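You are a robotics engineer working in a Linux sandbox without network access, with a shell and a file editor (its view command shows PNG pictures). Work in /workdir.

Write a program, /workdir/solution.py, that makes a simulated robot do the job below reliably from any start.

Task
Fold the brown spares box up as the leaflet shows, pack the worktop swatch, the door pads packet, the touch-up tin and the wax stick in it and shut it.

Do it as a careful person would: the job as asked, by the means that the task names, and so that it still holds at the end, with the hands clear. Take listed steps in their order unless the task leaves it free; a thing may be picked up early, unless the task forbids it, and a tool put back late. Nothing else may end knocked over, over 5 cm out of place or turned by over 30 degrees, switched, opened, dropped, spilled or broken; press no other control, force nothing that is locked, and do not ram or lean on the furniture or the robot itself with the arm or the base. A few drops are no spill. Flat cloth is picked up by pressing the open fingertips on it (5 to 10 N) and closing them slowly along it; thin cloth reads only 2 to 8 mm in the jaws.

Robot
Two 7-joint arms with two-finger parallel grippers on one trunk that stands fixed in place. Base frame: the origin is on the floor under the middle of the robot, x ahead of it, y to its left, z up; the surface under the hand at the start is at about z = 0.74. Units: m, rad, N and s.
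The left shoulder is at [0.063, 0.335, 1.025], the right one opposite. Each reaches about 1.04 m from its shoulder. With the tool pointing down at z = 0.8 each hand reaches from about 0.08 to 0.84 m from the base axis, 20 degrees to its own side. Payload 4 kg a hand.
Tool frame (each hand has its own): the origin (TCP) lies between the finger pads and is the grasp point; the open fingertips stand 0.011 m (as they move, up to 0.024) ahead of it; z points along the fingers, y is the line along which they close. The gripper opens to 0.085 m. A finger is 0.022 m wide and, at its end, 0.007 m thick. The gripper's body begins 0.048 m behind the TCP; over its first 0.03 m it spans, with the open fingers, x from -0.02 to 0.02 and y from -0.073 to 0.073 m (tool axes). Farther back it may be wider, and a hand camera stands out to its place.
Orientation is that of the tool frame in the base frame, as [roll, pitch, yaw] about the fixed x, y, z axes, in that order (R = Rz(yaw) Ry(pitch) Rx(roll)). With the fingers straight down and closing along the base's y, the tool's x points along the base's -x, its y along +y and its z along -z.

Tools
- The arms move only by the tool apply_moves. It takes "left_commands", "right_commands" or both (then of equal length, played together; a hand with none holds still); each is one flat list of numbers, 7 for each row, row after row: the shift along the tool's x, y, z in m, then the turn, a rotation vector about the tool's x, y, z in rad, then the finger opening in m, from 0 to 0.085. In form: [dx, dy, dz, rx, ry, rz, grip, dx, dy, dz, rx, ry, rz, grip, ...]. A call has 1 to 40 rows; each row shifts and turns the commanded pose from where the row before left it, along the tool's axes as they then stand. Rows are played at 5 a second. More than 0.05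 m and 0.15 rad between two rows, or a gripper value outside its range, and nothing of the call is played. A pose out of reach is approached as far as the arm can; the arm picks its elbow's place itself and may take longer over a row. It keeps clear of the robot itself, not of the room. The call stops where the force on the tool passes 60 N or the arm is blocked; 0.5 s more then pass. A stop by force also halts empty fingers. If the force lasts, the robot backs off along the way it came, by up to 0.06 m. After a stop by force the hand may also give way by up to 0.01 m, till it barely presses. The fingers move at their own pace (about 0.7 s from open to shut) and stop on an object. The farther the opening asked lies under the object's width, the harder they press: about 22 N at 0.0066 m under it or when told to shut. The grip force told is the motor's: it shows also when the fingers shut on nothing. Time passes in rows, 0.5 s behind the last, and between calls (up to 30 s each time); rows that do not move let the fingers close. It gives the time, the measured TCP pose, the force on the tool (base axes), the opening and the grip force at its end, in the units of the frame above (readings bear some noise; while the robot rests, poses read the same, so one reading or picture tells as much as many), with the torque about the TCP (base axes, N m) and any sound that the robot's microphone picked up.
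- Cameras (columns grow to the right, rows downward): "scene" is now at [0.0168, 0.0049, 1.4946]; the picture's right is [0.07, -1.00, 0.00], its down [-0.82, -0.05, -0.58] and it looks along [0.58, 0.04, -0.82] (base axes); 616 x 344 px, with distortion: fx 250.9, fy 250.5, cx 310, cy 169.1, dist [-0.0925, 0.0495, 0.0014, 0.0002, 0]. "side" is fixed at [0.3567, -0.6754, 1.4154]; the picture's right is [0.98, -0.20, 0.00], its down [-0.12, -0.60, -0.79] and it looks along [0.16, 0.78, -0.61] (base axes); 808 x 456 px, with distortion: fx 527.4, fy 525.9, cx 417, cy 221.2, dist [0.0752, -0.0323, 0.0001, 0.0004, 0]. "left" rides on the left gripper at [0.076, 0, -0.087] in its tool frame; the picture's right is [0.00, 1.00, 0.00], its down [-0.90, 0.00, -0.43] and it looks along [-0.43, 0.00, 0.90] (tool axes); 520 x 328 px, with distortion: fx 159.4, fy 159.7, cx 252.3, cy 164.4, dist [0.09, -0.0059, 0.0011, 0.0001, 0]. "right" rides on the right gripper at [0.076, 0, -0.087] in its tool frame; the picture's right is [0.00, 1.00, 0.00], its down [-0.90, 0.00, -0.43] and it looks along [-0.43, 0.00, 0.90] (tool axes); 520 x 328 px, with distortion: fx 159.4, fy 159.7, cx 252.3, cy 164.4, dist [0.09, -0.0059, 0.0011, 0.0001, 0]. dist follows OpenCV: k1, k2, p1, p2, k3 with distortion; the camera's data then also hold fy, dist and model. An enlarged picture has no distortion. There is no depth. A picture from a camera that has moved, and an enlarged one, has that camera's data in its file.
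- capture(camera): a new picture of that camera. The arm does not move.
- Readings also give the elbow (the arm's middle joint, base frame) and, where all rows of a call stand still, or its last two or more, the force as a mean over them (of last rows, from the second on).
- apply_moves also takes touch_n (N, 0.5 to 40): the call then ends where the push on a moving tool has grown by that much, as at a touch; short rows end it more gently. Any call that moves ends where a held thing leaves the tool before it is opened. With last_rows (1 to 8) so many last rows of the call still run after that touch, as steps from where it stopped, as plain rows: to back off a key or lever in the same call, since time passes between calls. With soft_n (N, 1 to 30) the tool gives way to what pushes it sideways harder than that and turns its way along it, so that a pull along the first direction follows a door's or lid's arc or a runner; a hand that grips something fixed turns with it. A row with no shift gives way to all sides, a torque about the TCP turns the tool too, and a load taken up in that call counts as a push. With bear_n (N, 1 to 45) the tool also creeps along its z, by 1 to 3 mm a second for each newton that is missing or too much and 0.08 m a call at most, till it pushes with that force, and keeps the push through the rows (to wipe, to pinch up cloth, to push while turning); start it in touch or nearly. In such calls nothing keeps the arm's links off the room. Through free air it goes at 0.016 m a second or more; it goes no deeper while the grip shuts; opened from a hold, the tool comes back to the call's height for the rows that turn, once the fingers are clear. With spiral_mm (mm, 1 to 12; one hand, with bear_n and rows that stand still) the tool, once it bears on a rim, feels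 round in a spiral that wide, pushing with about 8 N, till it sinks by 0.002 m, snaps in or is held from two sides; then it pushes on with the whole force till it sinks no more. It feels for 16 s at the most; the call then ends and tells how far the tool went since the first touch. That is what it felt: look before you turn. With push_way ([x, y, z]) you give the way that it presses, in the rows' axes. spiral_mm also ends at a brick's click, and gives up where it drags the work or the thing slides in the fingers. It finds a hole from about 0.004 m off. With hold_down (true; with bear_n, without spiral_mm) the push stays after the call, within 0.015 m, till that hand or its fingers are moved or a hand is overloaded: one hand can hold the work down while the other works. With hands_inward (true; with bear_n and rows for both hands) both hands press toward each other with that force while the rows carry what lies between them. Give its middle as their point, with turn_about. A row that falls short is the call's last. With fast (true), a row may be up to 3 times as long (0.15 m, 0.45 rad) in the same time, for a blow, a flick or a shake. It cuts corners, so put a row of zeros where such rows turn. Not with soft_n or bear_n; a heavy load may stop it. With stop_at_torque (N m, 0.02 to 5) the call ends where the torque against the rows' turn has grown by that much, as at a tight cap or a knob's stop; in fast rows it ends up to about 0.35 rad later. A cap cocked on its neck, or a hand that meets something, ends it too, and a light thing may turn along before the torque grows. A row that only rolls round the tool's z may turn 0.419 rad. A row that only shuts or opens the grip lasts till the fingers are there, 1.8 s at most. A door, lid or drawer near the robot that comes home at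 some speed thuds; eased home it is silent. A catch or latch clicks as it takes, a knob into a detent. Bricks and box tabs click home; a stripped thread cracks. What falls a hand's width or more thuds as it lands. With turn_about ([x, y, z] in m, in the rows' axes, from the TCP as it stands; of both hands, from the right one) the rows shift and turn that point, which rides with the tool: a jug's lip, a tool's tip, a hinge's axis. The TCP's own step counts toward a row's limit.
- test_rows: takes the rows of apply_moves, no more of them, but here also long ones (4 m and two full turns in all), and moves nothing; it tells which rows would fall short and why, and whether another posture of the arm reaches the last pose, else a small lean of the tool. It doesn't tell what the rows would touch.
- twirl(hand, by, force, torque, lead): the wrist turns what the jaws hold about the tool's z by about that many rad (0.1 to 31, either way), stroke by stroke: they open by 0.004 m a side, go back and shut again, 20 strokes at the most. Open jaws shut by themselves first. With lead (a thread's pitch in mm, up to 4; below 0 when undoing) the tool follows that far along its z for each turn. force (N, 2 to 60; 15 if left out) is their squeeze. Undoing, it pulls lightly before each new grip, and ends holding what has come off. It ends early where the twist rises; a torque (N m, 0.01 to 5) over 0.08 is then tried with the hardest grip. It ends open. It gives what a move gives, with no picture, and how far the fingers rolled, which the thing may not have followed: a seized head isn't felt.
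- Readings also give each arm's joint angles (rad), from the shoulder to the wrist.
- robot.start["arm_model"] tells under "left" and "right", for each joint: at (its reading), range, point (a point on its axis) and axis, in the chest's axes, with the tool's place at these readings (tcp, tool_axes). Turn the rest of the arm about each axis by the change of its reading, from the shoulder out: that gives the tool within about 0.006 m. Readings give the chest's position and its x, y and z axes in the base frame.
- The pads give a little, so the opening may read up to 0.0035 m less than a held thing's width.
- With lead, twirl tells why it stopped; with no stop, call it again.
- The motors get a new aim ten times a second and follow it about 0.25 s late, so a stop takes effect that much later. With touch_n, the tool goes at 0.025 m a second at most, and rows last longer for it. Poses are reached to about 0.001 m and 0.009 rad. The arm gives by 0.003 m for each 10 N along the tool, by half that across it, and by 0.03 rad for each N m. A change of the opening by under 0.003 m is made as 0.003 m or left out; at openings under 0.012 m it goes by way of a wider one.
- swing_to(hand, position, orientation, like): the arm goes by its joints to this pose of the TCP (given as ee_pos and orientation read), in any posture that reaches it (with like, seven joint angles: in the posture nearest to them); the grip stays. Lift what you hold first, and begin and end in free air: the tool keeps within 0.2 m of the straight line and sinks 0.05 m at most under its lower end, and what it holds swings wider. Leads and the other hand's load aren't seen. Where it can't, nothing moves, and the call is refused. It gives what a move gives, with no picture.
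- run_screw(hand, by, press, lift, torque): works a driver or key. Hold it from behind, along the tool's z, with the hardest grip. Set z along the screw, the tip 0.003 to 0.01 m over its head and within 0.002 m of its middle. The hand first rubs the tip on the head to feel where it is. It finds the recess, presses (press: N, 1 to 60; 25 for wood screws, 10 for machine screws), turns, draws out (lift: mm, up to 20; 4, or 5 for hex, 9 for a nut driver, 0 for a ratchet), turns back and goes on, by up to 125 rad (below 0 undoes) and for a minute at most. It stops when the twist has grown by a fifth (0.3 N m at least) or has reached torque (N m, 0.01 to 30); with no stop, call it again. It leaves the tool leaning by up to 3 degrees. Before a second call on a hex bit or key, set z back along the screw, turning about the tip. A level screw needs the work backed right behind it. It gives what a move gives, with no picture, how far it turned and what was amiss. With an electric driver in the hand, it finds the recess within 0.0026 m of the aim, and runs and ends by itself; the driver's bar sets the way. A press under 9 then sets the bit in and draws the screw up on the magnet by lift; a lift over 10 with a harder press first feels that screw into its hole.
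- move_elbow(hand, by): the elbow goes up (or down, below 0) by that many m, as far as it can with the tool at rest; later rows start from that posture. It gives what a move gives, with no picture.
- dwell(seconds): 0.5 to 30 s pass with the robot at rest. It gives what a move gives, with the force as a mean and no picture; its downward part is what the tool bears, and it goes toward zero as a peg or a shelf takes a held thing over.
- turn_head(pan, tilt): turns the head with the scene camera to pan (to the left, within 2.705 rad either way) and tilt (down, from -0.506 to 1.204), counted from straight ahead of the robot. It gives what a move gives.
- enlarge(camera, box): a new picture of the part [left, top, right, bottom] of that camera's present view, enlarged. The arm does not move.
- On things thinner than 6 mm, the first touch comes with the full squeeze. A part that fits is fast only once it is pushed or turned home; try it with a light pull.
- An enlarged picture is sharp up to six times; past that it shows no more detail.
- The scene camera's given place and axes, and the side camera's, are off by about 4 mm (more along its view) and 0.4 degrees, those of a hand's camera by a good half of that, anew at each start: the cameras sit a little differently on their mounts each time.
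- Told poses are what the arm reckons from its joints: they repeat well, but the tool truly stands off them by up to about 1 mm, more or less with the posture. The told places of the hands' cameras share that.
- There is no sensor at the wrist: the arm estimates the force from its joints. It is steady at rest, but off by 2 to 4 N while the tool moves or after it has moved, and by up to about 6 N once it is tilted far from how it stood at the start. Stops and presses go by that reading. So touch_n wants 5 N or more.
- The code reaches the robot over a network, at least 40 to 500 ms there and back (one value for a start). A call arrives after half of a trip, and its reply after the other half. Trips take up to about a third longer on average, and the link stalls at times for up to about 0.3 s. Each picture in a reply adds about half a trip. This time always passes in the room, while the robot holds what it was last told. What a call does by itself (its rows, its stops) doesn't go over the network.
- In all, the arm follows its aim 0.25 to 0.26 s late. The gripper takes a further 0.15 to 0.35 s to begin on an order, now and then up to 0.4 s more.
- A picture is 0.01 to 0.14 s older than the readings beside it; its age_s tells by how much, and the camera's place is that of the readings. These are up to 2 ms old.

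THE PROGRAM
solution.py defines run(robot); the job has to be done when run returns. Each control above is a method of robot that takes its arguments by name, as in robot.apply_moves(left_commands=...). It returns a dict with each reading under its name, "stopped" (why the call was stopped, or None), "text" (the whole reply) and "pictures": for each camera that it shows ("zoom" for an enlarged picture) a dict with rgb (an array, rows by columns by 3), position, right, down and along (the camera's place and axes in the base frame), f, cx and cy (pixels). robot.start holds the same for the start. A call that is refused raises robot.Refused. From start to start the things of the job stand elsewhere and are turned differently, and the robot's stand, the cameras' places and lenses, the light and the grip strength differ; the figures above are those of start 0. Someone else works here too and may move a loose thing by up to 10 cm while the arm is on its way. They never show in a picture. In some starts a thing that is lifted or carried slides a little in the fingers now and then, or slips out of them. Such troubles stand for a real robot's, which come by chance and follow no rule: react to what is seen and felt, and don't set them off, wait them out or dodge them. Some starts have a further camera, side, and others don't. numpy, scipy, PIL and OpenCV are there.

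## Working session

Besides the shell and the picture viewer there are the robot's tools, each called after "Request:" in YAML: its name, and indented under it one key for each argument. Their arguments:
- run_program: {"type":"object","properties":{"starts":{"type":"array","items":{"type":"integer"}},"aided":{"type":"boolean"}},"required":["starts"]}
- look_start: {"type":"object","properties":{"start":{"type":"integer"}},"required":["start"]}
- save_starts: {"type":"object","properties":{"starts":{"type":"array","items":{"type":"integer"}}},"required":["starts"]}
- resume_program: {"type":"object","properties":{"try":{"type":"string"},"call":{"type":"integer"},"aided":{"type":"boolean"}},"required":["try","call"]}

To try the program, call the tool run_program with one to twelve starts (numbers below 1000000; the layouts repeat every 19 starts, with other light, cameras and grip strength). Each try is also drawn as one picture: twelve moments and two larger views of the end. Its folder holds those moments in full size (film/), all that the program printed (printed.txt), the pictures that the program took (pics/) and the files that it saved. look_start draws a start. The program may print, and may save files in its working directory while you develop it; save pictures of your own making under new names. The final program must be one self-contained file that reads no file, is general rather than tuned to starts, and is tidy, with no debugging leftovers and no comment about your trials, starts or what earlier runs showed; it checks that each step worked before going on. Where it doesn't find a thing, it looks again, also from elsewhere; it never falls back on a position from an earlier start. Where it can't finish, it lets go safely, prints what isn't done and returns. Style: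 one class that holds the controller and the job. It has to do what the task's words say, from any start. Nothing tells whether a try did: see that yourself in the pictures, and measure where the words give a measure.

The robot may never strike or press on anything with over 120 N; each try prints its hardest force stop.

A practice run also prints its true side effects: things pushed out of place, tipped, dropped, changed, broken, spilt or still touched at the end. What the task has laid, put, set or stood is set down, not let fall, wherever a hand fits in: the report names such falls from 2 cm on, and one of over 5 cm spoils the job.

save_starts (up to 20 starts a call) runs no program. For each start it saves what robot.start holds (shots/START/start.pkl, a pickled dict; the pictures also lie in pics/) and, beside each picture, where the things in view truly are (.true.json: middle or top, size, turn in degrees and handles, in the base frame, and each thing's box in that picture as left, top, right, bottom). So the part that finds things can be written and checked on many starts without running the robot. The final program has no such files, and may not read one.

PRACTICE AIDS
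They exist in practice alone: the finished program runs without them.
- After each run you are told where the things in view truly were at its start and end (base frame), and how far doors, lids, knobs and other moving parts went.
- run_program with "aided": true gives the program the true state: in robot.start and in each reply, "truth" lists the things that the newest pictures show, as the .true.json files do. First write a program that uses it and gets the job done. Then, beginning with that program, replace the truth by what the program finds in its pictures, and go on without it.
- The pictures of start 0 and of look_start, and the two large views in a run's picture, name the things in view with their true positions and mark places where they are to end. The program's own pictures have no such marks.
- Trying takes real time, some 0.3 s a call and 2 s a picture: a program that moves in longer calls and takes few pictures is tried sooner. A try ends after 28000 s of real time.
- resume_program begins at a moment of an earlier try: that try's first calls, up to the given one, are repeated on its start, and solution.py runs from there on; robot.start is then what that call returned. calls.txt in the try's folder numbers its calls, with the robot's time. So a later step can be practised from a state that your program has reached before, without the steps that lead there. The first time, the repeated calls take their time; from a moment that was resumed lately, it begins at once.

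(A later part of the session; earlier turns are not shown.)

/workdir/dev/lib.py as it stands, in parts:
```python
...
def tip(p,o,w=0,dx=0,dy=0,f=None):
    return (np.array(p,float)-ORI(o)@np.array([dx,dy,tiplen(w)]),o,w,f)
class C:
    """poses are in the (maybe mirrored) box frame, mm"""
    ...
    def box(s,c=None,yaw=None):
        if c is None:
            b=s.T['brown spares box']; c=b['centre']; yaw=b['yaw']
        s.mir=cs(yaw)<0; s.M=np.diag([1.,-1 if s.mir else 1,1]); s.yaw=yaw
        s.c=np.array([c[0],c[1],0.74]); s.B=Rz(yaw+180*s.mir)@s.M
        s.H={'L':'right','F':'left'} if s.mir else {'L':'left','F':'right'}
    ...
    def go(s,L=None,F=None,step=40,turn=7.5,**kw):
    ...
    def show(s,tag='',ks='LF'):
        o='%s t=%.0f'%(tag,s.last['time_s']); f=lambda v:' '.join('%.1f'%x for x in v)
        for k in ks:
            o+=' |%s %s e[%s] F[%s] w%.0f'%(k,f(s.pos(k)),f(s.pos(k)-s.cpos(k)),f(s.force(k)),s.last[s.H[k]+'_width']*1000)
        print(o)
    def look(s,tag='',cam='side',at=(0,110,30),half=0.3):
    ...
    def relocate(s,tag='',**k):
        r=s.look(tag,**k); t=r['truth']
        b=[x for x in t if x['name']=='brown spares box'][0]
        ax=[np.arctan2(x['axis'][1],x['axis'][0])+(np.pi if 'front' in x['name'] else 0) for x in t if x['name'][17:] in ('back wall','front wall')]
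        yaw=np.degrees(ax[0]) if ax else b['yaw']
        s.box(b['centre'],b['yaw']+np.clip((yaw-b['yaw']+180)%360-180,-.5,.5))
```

```bash
cd /workdir && ls runs/030_start14 runs/030_start14/pics | head -80 && cat runs/030_start14/printed.txt | cut -c1-260 | tail -90
```

```text
runs/030_start14:
calls.txt
film
film.png
pics
printed.txt
solution.py

runs/030_start14/pics:
000_left.json
000_left.png
000_right.json
000_right.png
000_scene.json
000_scene.png
000_side.json
000_side.png
014_zoom.json
014_zoom.png
017_zoom.json
017_zoom.png
022_zoom.json
022_zoom.png
025_zoom.json
025_zoom.png
041_zoom.json
041_zoom.png
044_zoom.json
044_zoom.png
049_zoom.json
049_zoom.png
052_zoom.json
052_zoom.png
067_zoom.json
067_zoom.png
075_zoom.json
075_zoom.png
083_zoom.json
083_zoom.png
090_zoom.json
090_zoom.png
102_zoom.json
102_zoom.png
104_zoom.json
104_zoom.png
108_zoom.json
108_zoom.png
110_zoom.json
110_zoom.png
113_zoom.json
113_zoom.png
115_zoom.json
115_zoom.png
117_zoom.json
117_zoom.png
119_zoom.json
119_zoom.png
122_zoom.json
122_zoom.png
124_zoom.json
124_zoom.png
127_zoom.json
127_zoom.png
129_zoom.json
129_zoom.png
138_zoom.json
138_zoom.png
150_zoom.json
150_zoom.png
153_zoom.json
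153_zoom.png
157_zoom.json
157_zoom.png
160_zoom.json
160_zoom.png
166_zoom.json
166_zoom.png
168_zoom.json
168_zoom.png
173_zoom.json
hold t=14 |L -19.5 52.7 25.5 e[3.9 -3.3 16.8] F[-4.6 0.5 31.2] w53
bite t=21 |L -20.8 52.8 25.4 e[2.6 -3.2 16.7] F[-5.4 0.6 31.8] w53 |F 154.6 -13.2 24.0 e[10.9 -3.1 4.4] F[15.8 0.6 2.4] w0
broke du=-3.0 t=23 |L -21.5 52.9 25.6 e[1.9 -3.1 16.9] F[-5.2 0.7 30.8] w52 |F 145.5 -14.0 52.9 e[8.0 -3.9 3.1] F[13.1 -1.4 1.9] w0
  LOOK  [-2.99 -0.21  1.  ] -1 t0 far_side=32
  LOOK rel [-2.99 -0.21  1.  ] -1 t0 far_side=12
over t=36 |L -21.6 53.0 25.6 e[1.8 -3.0 16.9] F[-4.9 0.6 30.6] w52 |F 64.8 -46.4 49.6 e[6.3 -0.6 8.2] F[8.4 -0.1 11.3] w0
  LOOK held [-3.99 -0.28  1.  ] -1 t0 far_be=-41 far_fe=-41 far_side=150
  LOOK rel [-3.99 -0.28  1.  ] -1 t0 far_be=-17 far_fe=-17 far_side=85
hold t=52 |L 18.7 51.9 25.2 e[7.0 -4.1 18.7] F[-0.1 -0.5 28.7] w53
bite t=60 |L 21.7 53.1 24.9 e[10.0 -2.9 18.4] F[2.1 -0.5 25.7] w53 |F -149.7 -12.9 23.5 e[-9.6 -2.7 -1.6] F[-14.9 -2.9 1.4] w0
broke du=-7.9 t=63 |L 22.3 53.5 24.9 e[10.6 -2.5 18.4] F[3.5 -0.5 25.2] w53 |F -139.8 -13.1 52.5 e[-7.0 -3.0 -1.6] F[-11.2 -3.3 1.9] w0
  LOOK  [8.89 1.71 1.  ] 2 t0 far_be=-17 far_fe=-17 far_side=84 nr_side=32
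  LOOK rel [8.89 1.71 1.  ] 2 t0 far_be=-17 far_fe=-17 far_side=84 nr_side=12
over t=76 |L 22.2 53.5 24.9 e[10.5 -2.4 18.4] F[3.3 -0.5 25.2] w53 |F -58.8 -45.8 49.1 e[-3.2 -0.1 5.8] F[-6.7 -2.0 14.0] w0
  LOOK held [8.89 1.71 1.  ] 2 t0 far_be=-17 far_side=84 nr_be=-37 nr_fe=-37 nr_side=149
  LOOK rel [8.89 1.71 1.  ] 2 t0 far_be=-17 far_fe=-17 far_side=84 nr_be=-16 nr_fe=-16 nr_side=84
  LOOK rel [1.9 2.1 2. ] 1 t0 far_fe=-17 nr_be=-16 nr_fe=82 nr_side=84
  LOOK rel [ 0.06 -2.    2.  ] -1 t0 far_be=-17 nr_be=80 nr_fe=82 nr_side=84
  LOOK rel [-0.95 -1.05  2.  ] 1 t0 far_be=82 far_fe=-17 far_side=84 nr_be=80
  LOOK rel [0.96 1.04 2.  ] -1 t0 far_be=82 far_fe=79 far_side=84 nr_be=80 nr_fe=82
hold t=158 |L -1.6 42.8 19.5 e[4.2 -5.5 17.0] F[-1.6 -1.7 29.4] w74
bite t=164 |L -0.7 47.0 19.5 e[5.2 -1.3 17.0] F[-3.0 2.7 30.2] w73 |F -0.4 -207.4 23.9 e[-0.3 -8.8 -0.3] F[-0.4 -16.0 2.6] w0
20 du=-5.1 t=168 |L 0.1 47.8 18.9 e[6.0 -0.5 16.4] F[-1.8 4.1 28.4] w75 |F -0.6 -189.1 67.8 e[-0.5 -3.2 0.7] F[0.2 -7.4 2.2] w0
  LOOK  [0.7  6.04 1.  ] 0 t0 INNER=15 TOP=32 far_be=82 far_fe=79 far_side=84 nr_be=80 nr_fe=82 nr_side=84
  LOOK rel [0.7  6.04 1.  ] 0 t0 INNER=1 TOP=13 far_be=82 far_fe=79 far_side=84 nr_be=80 nr_fe=82 nr_side=84
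24 t=178 |L 0.2 47.7 18.9 e[6.1 -0.6 16.4] F[-1.8 3.9 28.7] w75 |F -0.4 -160.4 94.3 e[0.0 -0.2 0.4] F[0.9 -2.6 1.3] w0
  LOOK  [0.7  6.04 1.  ] 0 t0 FRONT=29 INNER=12 TOP=32 far_be=82 far_fe=79 far_side=84 nr_be=80 nr_fe=82 nr_side=84
64 t=182 |L 0.2 47.7 18.9 e[6.1 -0.6 16.4] F[-1.8 3.7 28.5] w75 |F -0.2 -94.1 123.0 e[-0.2 0.7 1.1] F[1.3 -0.9 0.9] w0
  LOOK  [0.75 5.04 1.  ] 0 t0 FRONT=76 INNER=7 TOP=25 far_be=82 far_fe=86 far_side=80 nr_be=80 nr_fe=87 nr_side=82
twist t=186 |L 0.2 47.6 18.9 e[6.1 -0.7 16.4] F[-1.9 3.8 28.6] w75 |F -0.2 -93.5 122.7 e[-0.2 1.3 0.8] F[0.7 -0.7 1.1] w0
  LOOK  [0.75 5.04 1.  ] 0 t0 FRONT=78 INNER=5 TOP=22 far_be=82 far_fe=87 far_side=80 nr_be=80 nr_fe=87 nr_side=82
65 t=189 |L 0.2 47.6 18.9 e[6.1 -0.7 16.4] F[-1.9 3.8 28.5] w75 |F -0.5 -47.7 102.6 e[0.1 -0.4 1.2] F[0.7 -3.7 2.0] w0
  LOOK  [0.75 5.04 1.  ] 0 t0 FRONT=93 INNER=11 TOP=47 far_be=82 far_fe=106 far_side=80 nr_be=80 nr_fe=111 nr_side=82
84 t=191 |L 0.2 47.6 18.9 e[6.1 -0.7 16.4] F[-1.7 3.5 28.4] w75 |F -0.5 -40.5 91.6 e[0.2 1.3 4.8] F[-0.6 -2.2 7.5] w0
  LOOK  [0.75 5.04 1.  ] 0 t0 FRONT=93 INNER=24 TOP=53 far_be=82 far_fe=107 far_side=81 nr_be=80 nr_fe=111 nr_side=82
open t=194 |L 0.2 47.5 18.9 e[6.1 -0.8 16.4] F[-1.7 3.6 28.3] w75 |F -0.4 -68.6 87.9 e[0.3 3.5 3.1] F[-0.6 1.3 4.9] w62
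  LOOK  [0.75 5.04 1.  ] 0 t0 FRONT=92 INNER=22 TOP=56 far_be=82 far_fe=106 far_side=82 nr_be=80 nr_fe=104 nr_side=82
112 t=198 |L 0.7 47.3 19.1 e[6.6 -1.0 16.6] F[-1.8 1.9 28.0] w74 |F 0.4 -69.7 52.8 e[0.4 1.0 1.6] F[1.1 1.7 3.2] w49
  LOOK  [0.75 5.04 1.  ] 0 t0 FRONT=88 INNER=68 TOP=52 far_be=82 far_fe=90 far_side=85 nr_be=80 nr_fe=91 nr_side=85
135 t=200 |L 0.9 47.1 18.8 e[6.8 -1.2 16.3] F[-2.0 2.4 29.7] w74 |F 0.8 -70.7 46.3 e[0.8 1.8 2.8] F[0.7 1.8 4.2] w40
  LOOK  [0.75 5.04 1.  ] 0 t0 FRONT=88 INNER=87 TOP=52 far_be=82 far_fe=89 far_side=86 nr_be=80 nr_fe=89 nr_side=86
165 t=204 |L 1.8 46.2 20.8 e[7.6 -2.0 18.3] F[-0.9 1.0 4.8] w70 |F 2.0 -75.5 32.2 e[2.0 1.5 1.4] F[1.5 3.3 2.5] w23
  LOOK  [0.8  4.04 1.  ] 0 t0 FRONT=89 INNER=110 TOP=57 far_be=82 far_fe=90 far_side=87 nr_be=80 nr_fe=90 nr_side=87
shut t=207 |L 1.3 45.3 21.1 e[7.2 -3.0 18.6] F[-1.3 -0.2 4.7] w70 |F 1.5 -81.5 31.1 e[1.5 1.5 0.1] F[2.4 4.1 0.4] w10
  LOOK  [-0.1  2.   1. ] 0 t0 FRONT=90 INNER=120 TOP=60 far_be=82 far_fe=90 far_side=88 nr_be=80 nr_fe=90 nr_side=88
press t=216 |L 1.4 45.0 21.2 e[7.2 -3.3 18.7] F[0.2 -0.8 4.5] w70 |F 1.3 -79.9 82.2 e[1.3 3.4 17.2] F[-6.9 0.5 33.0] w0
  LOOK  [-1.   -0.05  2.  ] -1 t0 FRONT=47 INNER=67 TOP=33 far_be=81 far_fe=82 far_side=85 nr_be=80 nr_fe=82 nr_side=85
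hold t=235 |F -1.9 156.8 25.0 e[3.3 6.4 21.2] F[-0.7 1.9 26.3] w52
bite t=242 |L 141.6 219.8 25.0 e[9.9 1.8 5.7] F[16.0 1.1 1.8] w0 |F -3.5 156.1 25.1 e[1.8 5.8 21.3] F[-2.6 0.3 27.4] w53
broke du=-4.4 t=244 |L 133.5 220.6 49.3 e[7.9 2.5 3.4] F[13.8 0.2 1.5] w0 |F -4.2 156.1 25.0 e[1.1 5.8 21.2] F[-3.1 -0.8 27.2] w53
  LOOK  [ 0.07 -1.    2.  ] 1 t0 far_be=81 far_side=85 far_wing=32 nr_be=80 nr_fe=82 nr_side=85
  LOOK rel [ 0.07 -1.    2.  ] 1 t0 far_be=81 far_side=85 far_wing=12 nr_be=80 nr_fe=82 nr_side=85
over t=257 |L 57.3 258.3 32.7 e[2.2 0.0 5.2] F[2.4 1.4 12.2] w0 |F -4.2 156.1 25.0 e[1.1 5.8 21.2] F[-2.8 -0.6 27.3] w53
  LOOK held [ 0.07 -1.    2.  ] 1 t0 far_be=81 far_side=85 far_wing=172 nr_be=80 nr_fe=82 nr_side=85
  LOOK rel [ 0.07 -1.    2.  ] 1 t0 far_be=81 far_side=85 far_wing=100 nr_be=80 nr_fe=82 nr_side=85
bite t=273 |L -148.9 218.1 23.4 e[-13.5 0.1 -2.1] F[-19.8 -2.8 1.9] w0 |F -1.0 157.0 25.1 e[1.3 5.6 21.3] F[-2.4 -0.1 26.9] w53
broke du=2.9 t=276 |L -134.5 218.8 50.9 e[-1.4 0.7 0.2] F[-1.8 0.5 -0.4] w0 |F -0.6 157.1 25.0 e[1.7 5.7 21.2] F[-2.5 -0.2 27.1] w53
  LOOK  [1.   0.05 1.  ] 0 t0 far_be=81 far_side=85 far_wing=100 nr_be=80 nr_fe=82 nr_side=85
  LOOK rel [1.   0.05 2.  ] 0 t0 far_be=81 far_side=85 far_wing=100 nr_be=80 nr_fe=82 nr_side=85
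over t=288 |L -67.1 258.1 29.1 e[-1.6 -0.2 -0.0] F[-1.5 0.0 2.5] w0 |F -0.5 157.2 24.7 e[1.9 5.8 20.9] F[-2.1 -0.0 26.7] w53
  LOOK held [1.   0.05 2.  ] 0 t0 far_be=81 far_side=85 far_wing=100 nr_be=80 nr_fe=82 nr_side=85
  LOOK rel [1.   0.05 2.  ] 0 t0 far_be=81 far_side=85 far_wing=100 nr_be=80 nr_fe=82 nr_side=85
bite t=313 |L 1.1 359.2 24.2 e[1.2 10.3 0.8] F[0.0 17.8 1.2] w0 |F -0.7 154.6 24.9 e[2.6 3.2 21.1] F[-2.9 -4.4 28.0] w53
broke du=-3.8 t=316 |L 1.1 351.1 51.4 e[1.2 7.6 2.7] F[-2.8 15.9 6.4] w0 |F -0.6 154.5 24.9 e[2.7 3.1 21.1] F[-2.8 -4.3 27.9] w53
  LOOK  [ 0.15 -3.    2.  ] 0 t0 FLAP=35 far_be=81 far_side=85 far_wing=100 nr_be=80 nr_fe=82 nr_side=85
  LOOK rel [ 0.15 -3.    2.  ] 0 t0 FLAP=13 far_be=81 far_side=85 far_wing=100 nr_be=80 nr_fe=82 nr_side=85
over t=328 |L -1.4 275.1 32.6 e[0.1 -1.0 4.3] F[-1.1 1.5 11.4] w0 |F -0.5 154.5 24.9 e[2.8 3.1 21.1] F[-2.5 -3.8 27.8] w53
  LOOK held [ 0.1 -2.   2. ] 0 t0 FLAP=172 far_be=81 far_side=85 far_wing=100 nr_be=80 nr_fe=82 nr_side=85
  LOOK rel [ 0.1 -2.   2. ] 0 t0 FLAP=100 far_be=81 far_side=85 far_wing=100 nr_be=80 nr_fe=82 nr_side=85
```

View /workdir/start0/pics/000_side.png

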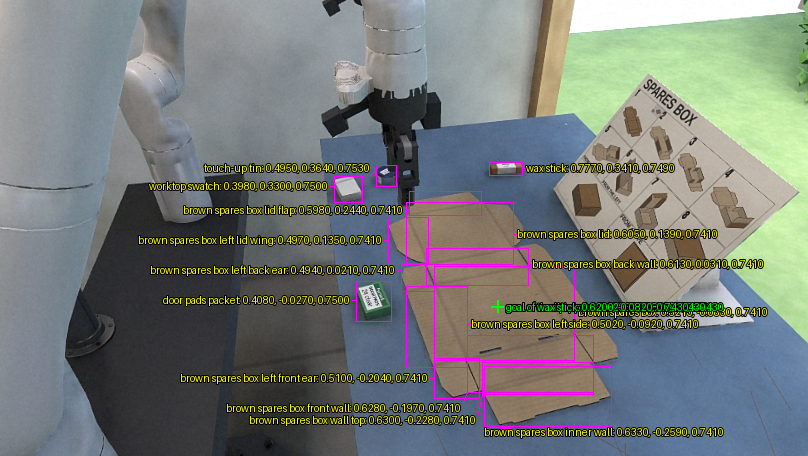

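```bash
cd /workdir && cat > dev/mont.py <<'E'
import sys,cv2,numpy as np
out=sys.argv[1]; cols=int(sys.argv[2]); w=int(sys.argv[3]); fs=sys.argv[4:]
ims=[]
for f in fs:
    im=cv2.imread(f); h=int(im.shape[0]*w/im.shape[1]); im=cv2.resize(im,(w,h),interpolation=cv2.INTER_AREA)
    cv2.putText(im,f.split('/')[-1][:14],(4,14),0,0.5,(0,255,255),1); ims.append(im)
H=max(i.shape[0] for i in ims)
ims=[cv2.copyMakeBorder(i,0,H-i.shape[0],0,0,0) for i in ims]
while len(ims)%cols: ims.append(np.zeros_like(ims[0]))
cv2.imwrite(out,np.vstack([np.hstack(ims[i:i+cols]) for i in range(0,len(ims),cols)]))
E
cd runs/030_start14/pics; python /workdir/dev/mont.py /tmp/m.png 3 520 110_zoom.png 113_zoom.png 115_zoom.png 117_zoom.png 119_zoom.png 122_zoom.png 124_zoom.png 127_zoom.png 129_zoom.png
```

```text
(no output)
```

View /tmp/m.png

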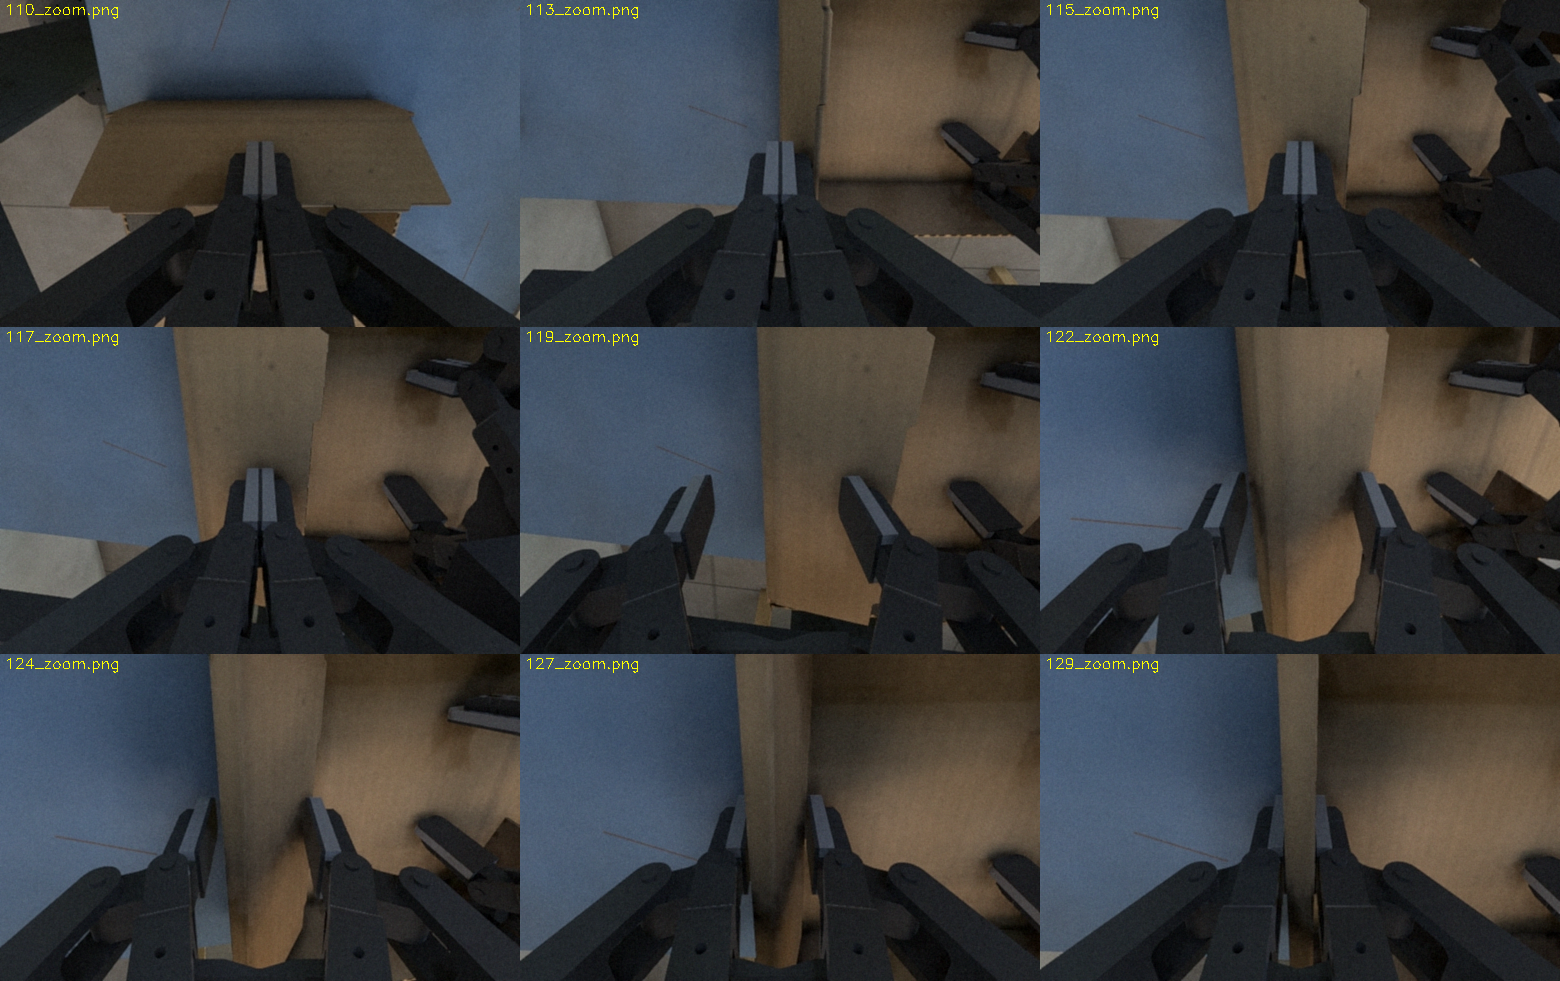

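```bash
cd /workdir && sed -n 120,136p runs/030_start14/calls.txt | cut -c1-150; cat dev/e12.py; grep -n "brown spares box:" -r runs/030_start14/printed.txt | head -3; python - <<'E'
import json
d=json.load(open('runs/030_start14/pics/129_zoom.json')); print({k:v for k,v in d.items() if k!='truth'})
E
```

```text
120 242.3 s apply_moves
121 244.4 s apply_moves
122 244.5 s enlarge
123 247.5 s apply_moves
124 247.6 s enlarge
125 248.9 s apply_moves
126 256.9 s apply_moves
127 260.5 s dwell
128 260.6 s enlarge
129 265.0 s apply_moves
130 265.1 s enlarge
131 268.6 s apply_moves
132 270.1 s apply_moves
133 273.3 s apply_moves
134 275.7 s apply_moves
135 275.8 s enlarge
136 279.0 s apply_moves
import json
def run(robot):
    s=C(robot); s.box(); D=[]
    def log(k):
        h=s.H[k]; r=s.last; p,R=s.meas(h); c,Q=s.cmd[h]
        D.append(dict(h=h,q=r[h+'_joint angles'],F=r[h+'_ft_force'],T=r[h+'_torque'],e=list(p-c),er=list(Rot.from_matrix(R@Q.T).as_rotvec()),p=list(p)))
    s.go(L=(None,90,0),F=(None,-90,0))
    s.go(L=tip((0,280,150),90,0),F=tip((0,-280,150),-90,0))
    for k,pts in (('L',((130,0),(-80,0),(100,240),(-70,280))),('F',((130,-40),(-80,-40),(0,160),(0,-180)))):
        for x,y in pts:
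            az=AZS[k] if x>0 else 0
            s.go(**{k:[tip((x,y,60),az,0),tip((x,y,8),az,0)]}); s.settle(k); D.append(None); log(k)
            for d in ((0,0,-8),(0,0,-18),(-12,0,-18),(4,0,-18),(-4,9,-18),(-4,-9,-18)):
                s.go(**{k:[tip((x+d[0],y+d[1],d[2]),az,0)]*3},step=5); log(k)
            s.show('',k)
            s.go(**{k:[tip((x,y,5),az,0),tip((x,y,60),az,0)]},step=10)
        s.go(**{k:tip((0,280*SG[k],150),AZS[k],0)})
    json.dump(dict(D=D,m=robot.start['arm_model']),open('comp.json','w'),default=lambda x:np.array(x).tolist())
{'position': [0.5503, 0.1195, 0.8582], 'right': [0.0507, -0.9987, -0.001], 'down': [-0.9033, -0.0462, 0.4265], 'along': [-0.426, -0.0207, -0.9045], 'f': 285.7, 'cx': 260.5, 'cy': 113.5, 'age_s': 0.036}
```

```bash
cd /workdir && grep -n enlarge runs/030_start14/calls.txt | awk '{printf "%s(%s) ",$1,$2}'; echo; grep -c . runs/030_start14/calls.txt; awk '$2>200 && $2<217' runs/030_start14/calls.txt; python - <<'E'
import json,numpy as np
# pose of F hand at the pinch
d=json.load(open('runs/030_start14/pics/129_zoom.json')); print(d['position'])
E
```

```text
11:11(23.3) 13:13(26.5) 17:17(39.7) 19:19(44.0) 32:32(62.8) 34:34(66.2) 38:38(79.3) 40:40(83.4) 52:52(111.3) 58:58(124.4) 64:64(138.1) 70:70(151.2) 80:80(167.7) 82:82(171.0) 85:85(178.2) 87:87(182.5) 89:89(185.6) 91:91(188.9) 93:93(190.8) 95:95(194.4) 97:97(198.4) 99:99(200.2) 102:102(203.9) 104:104(206.8) 111:111(220.5) 122:122(244.5) 124:124(247.6) 128:128(260.6) 130:130(265.1) 135:135(275.8) 137:137(279.0) 141:141(292.1) 143:143(297.3) 151:151(315.5) 153:153(318.8) 157:157(331.2) 159:159(335.7) 
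162
98 200.2 s apply_moves
99 200.2 s enlarge
100 202.8 s apply_moves
101 203.8 s apply_moves
102 203.9 s enlarge
103 206.7 s apply_moves
104 206.8 s enlarge
105 209.3 s apply_moves
106 212.7 s apply_moves
107 216.1 s apply_moves
[0.5503, 0.1195, 0.8582]
```

```bash
cd /workdir && cat > dev/e13.py <<'E'
def run(robot):
    s=C(robot); s.box((0.48,0.03),-176); s.relocate()
    s.show('start')
    s.go(F=[tip((0,-77,14),0,24)],step=5)
    s.go(F=[tip((0,-78,14),0,0)]*5+[tip((0,-83,14),0,0)]*4); s.show('shut'); s.look(cam='F')
    for z,f in ((14,20),(12,30),(9,38),(6,42),(4,46)):
        s.go(F=[tip((0,-83,z),0,0,f=(0,0,-f))]*2,step=4); s.show('push'); s.look(cam='F')
    s.go(F=[tip((0,-83,6),0,0)],step=6)
    s.go(F=[tip((0,-83.3,7),0,30)]*3+[tip((0,-83.3,80),0,30)],step=15); s.look(cam='F')
    s.go(F=[tip((0,-83.3,80),-90,0),tip((0,-83.3,64),-90,0)],step=15)
    s.go(F=[tip((0,-83.3,41),-90,0)]+[(None,None,0)]*6,step=3); s.show('press')
    s.go(F=[tip((0,-83.3,60),-90,0),tip((0,-83.3,100),-90,0)],step=10); s.relocate()
E
cat dev/lib.py dev/st.py dev/e13.py > solution.py
```

```text
(no output)
```

Request:
resume_program:
  try: "runs/030_start14"
  call: 102
  aided: true

```text
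start 14: the program ran to its end; ended at 227 s after 22 calls; force stops 0; side effects: spares box is still touched; picture: runs/031_start14/film.png
truly, at the start (base frame, m): brown spares box middle [0.471, 0.035, 0.741], turned -176.0 degrees; worktop swatch middle [0.468, 0.37, 0.75], turned -162.0 degrees; brown spares box inside top [0.471, 0.033, 0.743], turned -176.0 degrees; door pads packet middle [0.54, -0.441, 0.75], turned -119.0 degrees; touch-up tin middle [0.597, 0.271, 0.753], turned -119.0 degrees; wax stick middle [0.755, 0.199, 0.749], turned 65.0 degrees; brown spares box back wall middle [0.478, -0.079, 0.741], turned to -0.0 degrees (shut 90.0, open 0.0); brown spares box right back ear middle [0.359, -0.085, 0.741], turned to 0.0 degrees (shut 90.0, open 0.0); brown spares box lid middle [0.485, -0.188, 0.741], turned to 0.0 degrees (shut 90.0, open 0.0); brown spares box right lid wing middle [0.377, -0.198, 0.741], turned to 0.0 degrees (shut 90.0, open 0.0); brown spares box left back ear middle [0.597, -0.07, 0.741], turned to 0.0 degrees (shut 90.0, open 0.0); brown spares box right side middle [0.352, 0.027, 0.741], turned to -0.0 degrees (shut 90.0, open 0.0); brown spares box left lid wing middle [0.594, -0.185, 0.741], turned to 0.0 degrees (shut 90.0, open 0.0); brown spares box inner wall middle [0.46, 0.21, 0.741], turned to -0.0 degrees (shut 90.0, open 0.0); brown spares box wall top middle [0.462, 0.18, 0.741], turned to -0.0 degrees (shut 90.0, open 0.0); brown spares box left side middle [0.59, 0.042, 0.741], turned to 0.0 degrees (shut 90.0, open 0.0)
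truly, at the end (base frame, m): brown spares box middle [0.478, 0.033, 0.741], turned -176.0 degrees; worktop swatch middle [0.468, 0.37, 0.75], turned -162.0 degrees; brown spares box inside top [0.478, 0.031, 0.743], turned -176.0 degrees; door pads packet middle [0.54, -0.441, 0.75], turned -119.0 degrees; touch-up tin middle [0.597, 0.271, 0.753], turned -119.0 degrees; wax stick middle [0.755, 0.199, 0.749], turned 65.0 degrees; brown spares box inner wall middle [0.471, 0.131, 0.803], turned to 69.1 degrees (shut 90.0, open 0.0); brown spares box back wall middle [0.485, -0.081, 0.741], turned to 0.0 degrees (shut 90.0, open 0.0); brown spares box left back ear middle [0.548, -0.05, 0.771], turned to 81.5 degrees (shut 90.0, open 0.0); brown spares box right back ear middle [0.419, -0.06, 0.771], turned to 79.8 degrees (shut 90.0, open 0.0); brown spares box wall top middle [0.469, 0.155, 0.787], turned to 33.8 degrees (shut 90.0, open 0.0); brown spares box left side middle [0.571, 0.039, 0.769], turned to 85.1 degrees (shut 90.0, open 0.0); brown spares box front wall middle [0.47, 0.137, 0.763], turned to 49.8 degrees (shut 90.0, open 0.0); brown spares box right side middle [0.384, 0.026, 0.769], turned to 85.1 degrees (shut 90.0, open 0.0); brown spares box left front ear middle [0.536, 0.123, 0.771], turned to 83.1 degrees (shut 90.0, open 0.0); brown spares box right front ear middle [0.407, 0.115, 0.771], turned to 83.1 degrees (shut 90.0, open 0.0)
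truly, parts that move: brown spares box back wall turns from 90 (shut) to 0 (open) degrees: -0 at the start, -0.1 to 0.4 on the way, 0 at the end; brown spares box right back ear turns from 90 (shut) to 0 (open) degrees: 0 at the start, -36.9 to 157.3 on the way, 79.8 at the end; brown spares box lid turns from 90 (shut) to 0 (open) degrees: 0 at the start, 0 to 0 on the way, 0 at the end; brown spares box right lid wing turns from 90 (shut) to 0 (open) degrees: 0 at the start, 0 to 0 on the way, 0 at the end; brown spares box left back ear turns from 90 (shut) to 0 (open) degrees: 0 at the start, -40.8 to 161.9 on the way, 81.5 at the end; brown spares box right side turns from 90 (shut) to 0 (open) degrees: -0 at the start, -0 to 149.1 on the way, 85.1 at the end; brown spares box left lid wing turns from 90 (shut) to 0 (open) degrees: 0 at the start, 0 to 0 on the way, 0 at the end; brown spares box inner wall turns from 90 (shut) to 0 (open) degrees: -0 at the start, -0 to 120.6 on the way, 69.1 at the end
  LOOK  [-1.   -0.07  1.  ] 1 t0 FRONT=89 INNER=110 TOP=57 far_be=82 far_fe=90 far_side=87 nr_be=80 nr_fe=90 nr_side=87
start t=204 |L 0.7 42.3 21.0 e[0.0 0.0 0.0] F[-1.2 1.2 5.1] w70 |F 2.0 -79.5 32.3 e[0.0 0.0 0.0] F[1.3 3.5 2.1] w23
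shut t=208 |L 0.1 41.9 21.0 e[-0.6 -0.4 0.0] F[-0.5 1.2 5.6] w70 |F -1.1 -84.3 36.2 e[-1.1 -1.3 -1.8] F[0.8 2.1 0.3] w9
  LOOK  [-0.94 -1.06  2.  ] -1 t0 FRONT=90 INNER=121 TOP=59 far_be=82 far_fe=90 far_side=88 nr_be=80 nr_fe=90 nr_side=88
push t=209 |L 0.1 41.9 21.0 e[-0.6 -0.4 0.0] F[-0.1 0.9 5.1] w70 |F -1.2 -84.5 35.8 e[2.3 0.7 9.0] F[0.9 0.6 17.8] w9
  LOOK  [-0.94 -1.06  1.  ] -1 t0 FRONT=90 INNER=120 TOP=60 far_be=82 far_fe=90 far_side=88 nr_be=80 nr_fe=90 nr_side=88
push t=210 |L 0.1 41.9 21.0 e[-0.6 -0.4 0.0] F[0.1 1.0 4.9] w70 |F -1.2 -84.6 32.3 e[4.1 1.7 13.1] F[0.8 1.0 26.0] w9
  LOOK  [-0.94 -1.06  1.  ] -1 t0 FRONT=90 INNER=119 TOP=61 far_be=82 far_fe=90 far_side=88 nr_be=80 nr_fe=90 nr_side=88
push t=212 |L -0.0 41.9 21.0 e[-0.7 -0.5 0.0] F[0.1 1.0 4.9] w70 |F -1.3 -84.6 27.1 e[5.5 2.6 15.4] F[1.2 1.9 28.1] w9
  LOOK  [-0.94 -1.06  1.  ] -1 t0 FRONT=90 INNER=118 TOP=61 far_be=82 far_fe=90 far_side=88 nr_be=80 nr_fe=90 nr_side=88
push t=213 |L -0.0 41.9 21.0 e[-0.7 -0.5 0.0] F[0.2 0.8 4.6] w70 |F -1.4 -84.6 26.9 e[6.1 3.0 20.5] F[0.5 0.5 38.2] w9
  LOOK  [-0.94 -1.06  1.  ] -1 t0 FRONT=90 INNER=118 TOP=62 far_be=82 far_fe=90 far_side=88 nr_be=80 nr_fe=90 nr_side=88
push t=214 |L -0.0 41.9 21.0 e[-0.7 -0.5 0.0] F[0.4 0.8 4.5] w70 |F -1.4 -84.6 26.7 e[6.8 3.5 24.5] F[-0.1 -0.7 46.1] w9
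  LOOK  [-0.94 -1.06  1.  ] -1 t0 FRONT=90 INNER=117 TOP=62 far_be=82 far_fe=90 far_side=88 nr_be=80 nr_fe=90 nr_side=88
  LOOK  [-1.82 -3.11  1.  ] -1 t0 FRONT=52 INNER=69 TOP=35 far_be=82 far_fe=84 far_side=85 nr_be=80 nr_fe=84 nr_side=85
press t=226 |L -0.1 41.2 21.0 e[-0.7 -1.1 0.0] F[-0.1 -0.0 4.0] w70 |F -1.1 -80.4 82.0 e[-1.1 2.9 17.0] F[-8.9 0.6 35.1] w0
  LOOK  [-0.82 -3.05  1.  ] -1 t0 FRONT=50 INNER=69 TOP=34 far_be=82 far_fe=83 far_side=85 nr_be=80 nr_fe=83 nr_side=85
```

```bash
cd /workdir
cat > dev/e13.py <<'E'
def run(robot):
    s=C(robot); s.box((0.48,0.03),-176); s.relocate()
    s.go(L=tip((0,60,60),(90,0,20),70))
    s.go(F=[tip((0,-78,9),0,0)]*5+[tip((0,-83,9),0,0)]*3); s.show('shut'); s.look(cam='F')
    s.go(F=[tip((0,-83.3,9),0,14)]*4); s.show('loose'); s.look(cam='F')
    o=(0,-40,0)
    s.go(F=[tip((25,-83.3,20),o,14)],step=5,turn=4); s.show('lean'); s.look()
    for z,f in ((17,5),(15,15),(14,25),(14,35)):
        s.go(F=[tip((25,-83.3,z),o,14,f=(0,0,-f))]*2,step=4); s.show('push'); s.look(cam='F')
    s.look()
    s.go(F=[tip((25,-83.3,20),o,14)],step=6)
    s.go(F=[tip((25,-83.3,20),o,30)]*3+[tip((25,-83.3,80),o,30)],step=15); s.look(cam='F')
E
cat dev/lib.py dev/st.py dev/e13.py > solution.py
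```

```text
(no output)
```

Request:
resume_program:
  try: "runs/030_start14"
  call: 102
  aided: true

```text
start 14: the program ran to its end; ended at 223 s after 22 calls; force stops 0; side effects: spares box front is still touched; spares box inner is still touched; picture: runs/032_start14/film.png
truly, at the start (base frame, m): brown spares box middle [0.471, 0.035, 0.741], turned -176.0 degrees; worktop swatch middle [0.468, 0.37, 0.75], turned -162.0 degrees; brown spares box inside top [0.471, 0.033, 0.743], turned -176.0 degrees; door pads packet middle [0.54, -0.441, 0.75], turned -119.0 degrees; touch-up tin middle [0.597, 0.271, 0.753], turned -119.0 degrees; wax stick middle [0.755, 0.199, 0.749], turned 65.0 degrees; brown spares box back wall middle [0.478, -0.079, 0.741], turned to -0.0 degrees (shut 90.0, open 0.0); brown spares box right back ear middle [0.359, -0.085, 0.741], turned to 0.0 degrees (shut 90.0, open 0.0); brown spares box lid middle [0.485, -0.188, 0.741], turned to 0.0 degrees (shut 90.0, open 0.0); brown spares box right lid wing middle [0.377, -0.198, 0.741], turned to 0.0 degrees (shut 90.0, open 0.0); brown spares box left back ear middle [0.597, -0.07, 0.741], turned to 0.0 degrees (shut 90.0, open 0.0); brown spares box right side middle [0.352, 0.027, 0.741], turned to -0.0 degrees (shut 90.0, open 0.0); brown spares box left lid wing middle [0.594, -0.185, 0.741], turned to 0.0 degrees (shut 90.0, open 0.0); brown spares box inner wall middle [0.46, 0.21, 0.741], turned to -0.0 degrees (shut 90.0, open 0.0); brown spares box wall top middle [0.462, 0.18, 0.741], turned to -0.0 degrees (shut 90.0, open 0.0); brown spares box left side middle [0.59, 0.042, 0.741], turned to 0.0 degrees (shut 90.0, open 0.0)
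truly, at the end (base frame, m): brown spares box middle [0.497, 0.044, 0.786], turned -177.0 degrees; worktop swatch middle [0.468, 0.37, 0.75], turned -162.0 degrees; brown spares box inside top [0.497, 0.042, 0.787], turned -177.0 degrees; door pads packet middle [0.54, -0.441, 0.75], turned -119.0 degrees; touch-up tin middle [0.597, 0.271, 0.753], turned -119.0 degrees; wax stick middle [0.755, 0.199, 0.749], turned 65.0 degrees; brown spares box inner wall middle [0.494, 0.106, 0.833], turned to 100.1 degrees (shut 90.0, open 0.0); brown spares box front wall middle [0.493, 0.125, 0.829], turned to 88.1 degrees (shut 90.0, open 0.0); brown spares box wall top middle [0.493, 0.118, 0.857], turned to 52.8 degrees (shut 90.0, open 0.0); brown spares box right back ear middle [0.438, -0.052, 0.799], turned to 79.7 degrees (shut 90.0, open 0.0); brown spares box back wall middle [0.503, -0.069, 0.768], turned to 2.1 degrees (shut 90.0, open 0.0); brown spares box left front ear middle [0.556, 0.124, 0.829], turned to 89.4 degrees (shut 90.0, open 0.0); brown spares box left back ear middle [0.565, -0.044, 0.799], turned to 81.3 degrees (shut 90.0, open 0.0); brown spares box right side middle [0.405, 0.034, 0.813], turned to 88.0 degrees (shut 90.0, open 0.0); brown spares box left side middle [0.59, 0.044, 0.813], turned to 88.0 degrees (shut 90.0, open 0.0); brown spares box lid middle [0.509, -0.177, 0.755], turned to 1.7 degrees (shut 90.0, open 0.0)
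truly, parts that move: brown spares box back wall turns from 90 (shut) to 0 (open) degrees: -0 at the start, -1 to 2.1 on the way, 2.1 at the end; brown spares box right back ear turns from 90 (shut) to 0 (open) degrees: 0 at the start, 0 to 79.9 on the way, 79.7 at the end; brown spares box lid turns from 90 (shut) to 0 (open) degrees: 0 at the start, -0.2 to 1.7 on the way, 1.7 at the end; brown spares box right lid wing turns from 90 (shut) to 0 (open) degrees: 0 at the start, 0 to 0 on the way, 0 at the end; brown spares box left back ear turns from 90 (shut) to 0 (open) degrees: 0 at the start, 0 to 81.5 on the way, 81.3 at the end; brown spares box right side turns from 90 (shut) to 0 (open) degrees: -0 at the start, -0 to 88.3 on the way, 88 at the end; brown spares box left lid wing turns from 90 (shut) to 0 (open) degrees: 0 at the start, 0 to 0 on the way, 0 at the end; brown spares box inner wall turns from 90 (shut) to 0 (open) degrees: -0 at the start, -0 to 120.9 on the way, 100.1 at the end
  LOOK  [-1.   -0.07  1.  ] 1 t0 FRONT=89 INNER=110 TOP=57 far_be=82 far_fe=90 far_side=87 nr_be=80 nr_fe=90 nr_side=87
shut t=207 |L -1.2 65.4 72.7 e[-1.2 -0.1 -2.5] F[-1.0 -1.0 0.4] w69 |F -1.0 -84.6 31.6 e[-1.0 -1.6 -1.4] F[0.8 1.1 -0.2] w9
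  LOOK  [-2.93 -1.18  5.  ] 0 t0 BACK=-1 FRONT=90 INNER=121 TOP=59 far_be=81 far_fe=90 far_side=88 nr_be=80 nr_side=88
loose t=209 |L -1.2 65.4 72.6 e[-1.2 -0.1 -2.6] F[-1.1 -0.9 0.4] w69 |F -1.0 -84.5 31.3 e[-1.0 -1.2 -1.8] F[0.7 1.1 -0.2] w14
  LOOK  [-3.81 -3.23  2.  ] 0 t0 FRONT=90 INNER=120 TOP=55 far_be=81 far_fe=90 far_side=88 nr_be=80 nr_side=88
lean t=212 |L -1.3 65.4 72.5 e[-1.3 -0.1 -2.7] F[-1.1 -1.2 0.9] w69 |F 8.7 -84.3 37.5 e[-0.8 -1.0 -1.0] F[1.7 0.7 0.7] w13
  LOOK  [21.2  -2.74  8.  ] 1 t3 BACK=1 FRONT=90 INNER=120 TOP=55 far_be=81 far_fe=90 far_side=88 nr_be=80 nr_fe=90 nr_side=88
push t=213 |L -1.3 65.4 72.7 e[-1.3 -0.1 -2.5] F[-1.2 -1.2 0.9] w69 |F 8.5 -85.0 32.6 e[-0.1 -1.2 -0.0] F[1.9 1.6 4.3] w13
  LOOK  [20.2  -2.79  4.  ] 0 t2 FRONT=90 INNER=120 TOP=55 far_be=81 far_fe=90 far_side=88 nr_be=80 nr_side=88
push t=214 |L -1.4 65.4 72.7 e[-1.4 -0.1 -2.5] F[-1.2 -1.3 0.9] w69 |F 8.9 -85.2 30.8 e[2.2 -0.3 5.9] F[2.7 1.3 15.7] w13
  LOOK  [19.21 -2.85  2.  ] 0 t0 FRONT=90 INNER=118 TOP=57 far_be=81 far_fe=90 far_side=88 nr_be=80 nr_side=88
push t=216 |L -1.5 65.5 72.8 e[-1.5 -0.0 -2.4] F[-1.1 -1.3 0.9] w69 |F 8.6 -85.0 29.2 e[3.7 1.0 10.9] F[4.2 2.1 27.1] w13
  LOOK  [19.27 -3.85  2.  ] 0 t0 FRONT=90 INNER=106 TOP=70 far_be=81 far_fe=90 far_side=88 nr_be=80 nr_side=88
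push t=219 |L -1.7 65.5 73.3 e[-1.7 -0.0 -1.9] F[-1.1 -1.9 1.1] w69 |F 9.1 -85.4 29.1 e[6.1 1.8 16.6] F[4.5 -2.4 39.4] w13
  LOOK  [19.27 -3.85  2.  ] 1 t0 FRONT=90 INNER=105 TOP=70 far_be=81 far_fe=90 far_side=88 nr_be=80 nr_side=88
  LOOK  [19.27 -3.85  2.  ] 1 t0 FRONT=90 INNER=105 TOP=70 far_be=81 far_fe=90 far_side=88 nr_be=80 nr_fe=90 nr_side=88
  LOOK  [ 18.81 -12.9   46.  ] 0 t10 BACK=2 FRONT=88 INNER=100 TOP=53 far_be=81 far_fe=89 far_side=88 lid=2 nr_be=80 nr_side=88
```

```bash
cd /workdir && cat > dev/e13.py <<'E'
def run(robot):
    s=C(robot); s.box((0.48,0.03),-176); s.relocate()
    s.go(L=tip((0,40,6),(90,0,15),70,f=(0,0,-25)),step=5)
    o=(0,-46,0)
    s.go(F=[tip((25,-80,22),o,24)],step=8,turn=6); s.show('lean'); s.look(cam='F')
    s.go(F=[tip((25,-81,17),o,24),tip((25,-82,16),o,24,f=(0,0,-5))],step=4); s.show('touch'); s.look(cam='F')
    s.go(F=[tip((25,-83.3,16),o,0,f=(0,0,-8))]*6); s.show('shut'); s.look(cam='F')
    for z,f in ((15,20),(14,30),(14,38),(13,44)):
        s.go(F=[tip((25,-83.3,z),o,0,f=(0,0,-f))]*2,step=4); s.show('push'); s.look(cam='F')
    s.go(F=[tip((25,-83.3,16),o,0)],step=6)
    s.go(F=[tip((25,-83.3,20),o,60)]*3+[tip((25,-83.3,90),o,60)],step=15); s.look(cam='F')
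E
cat dev/lib.py dev/st.py dev/e13.py > solution.py
```

```text
(no output)
```

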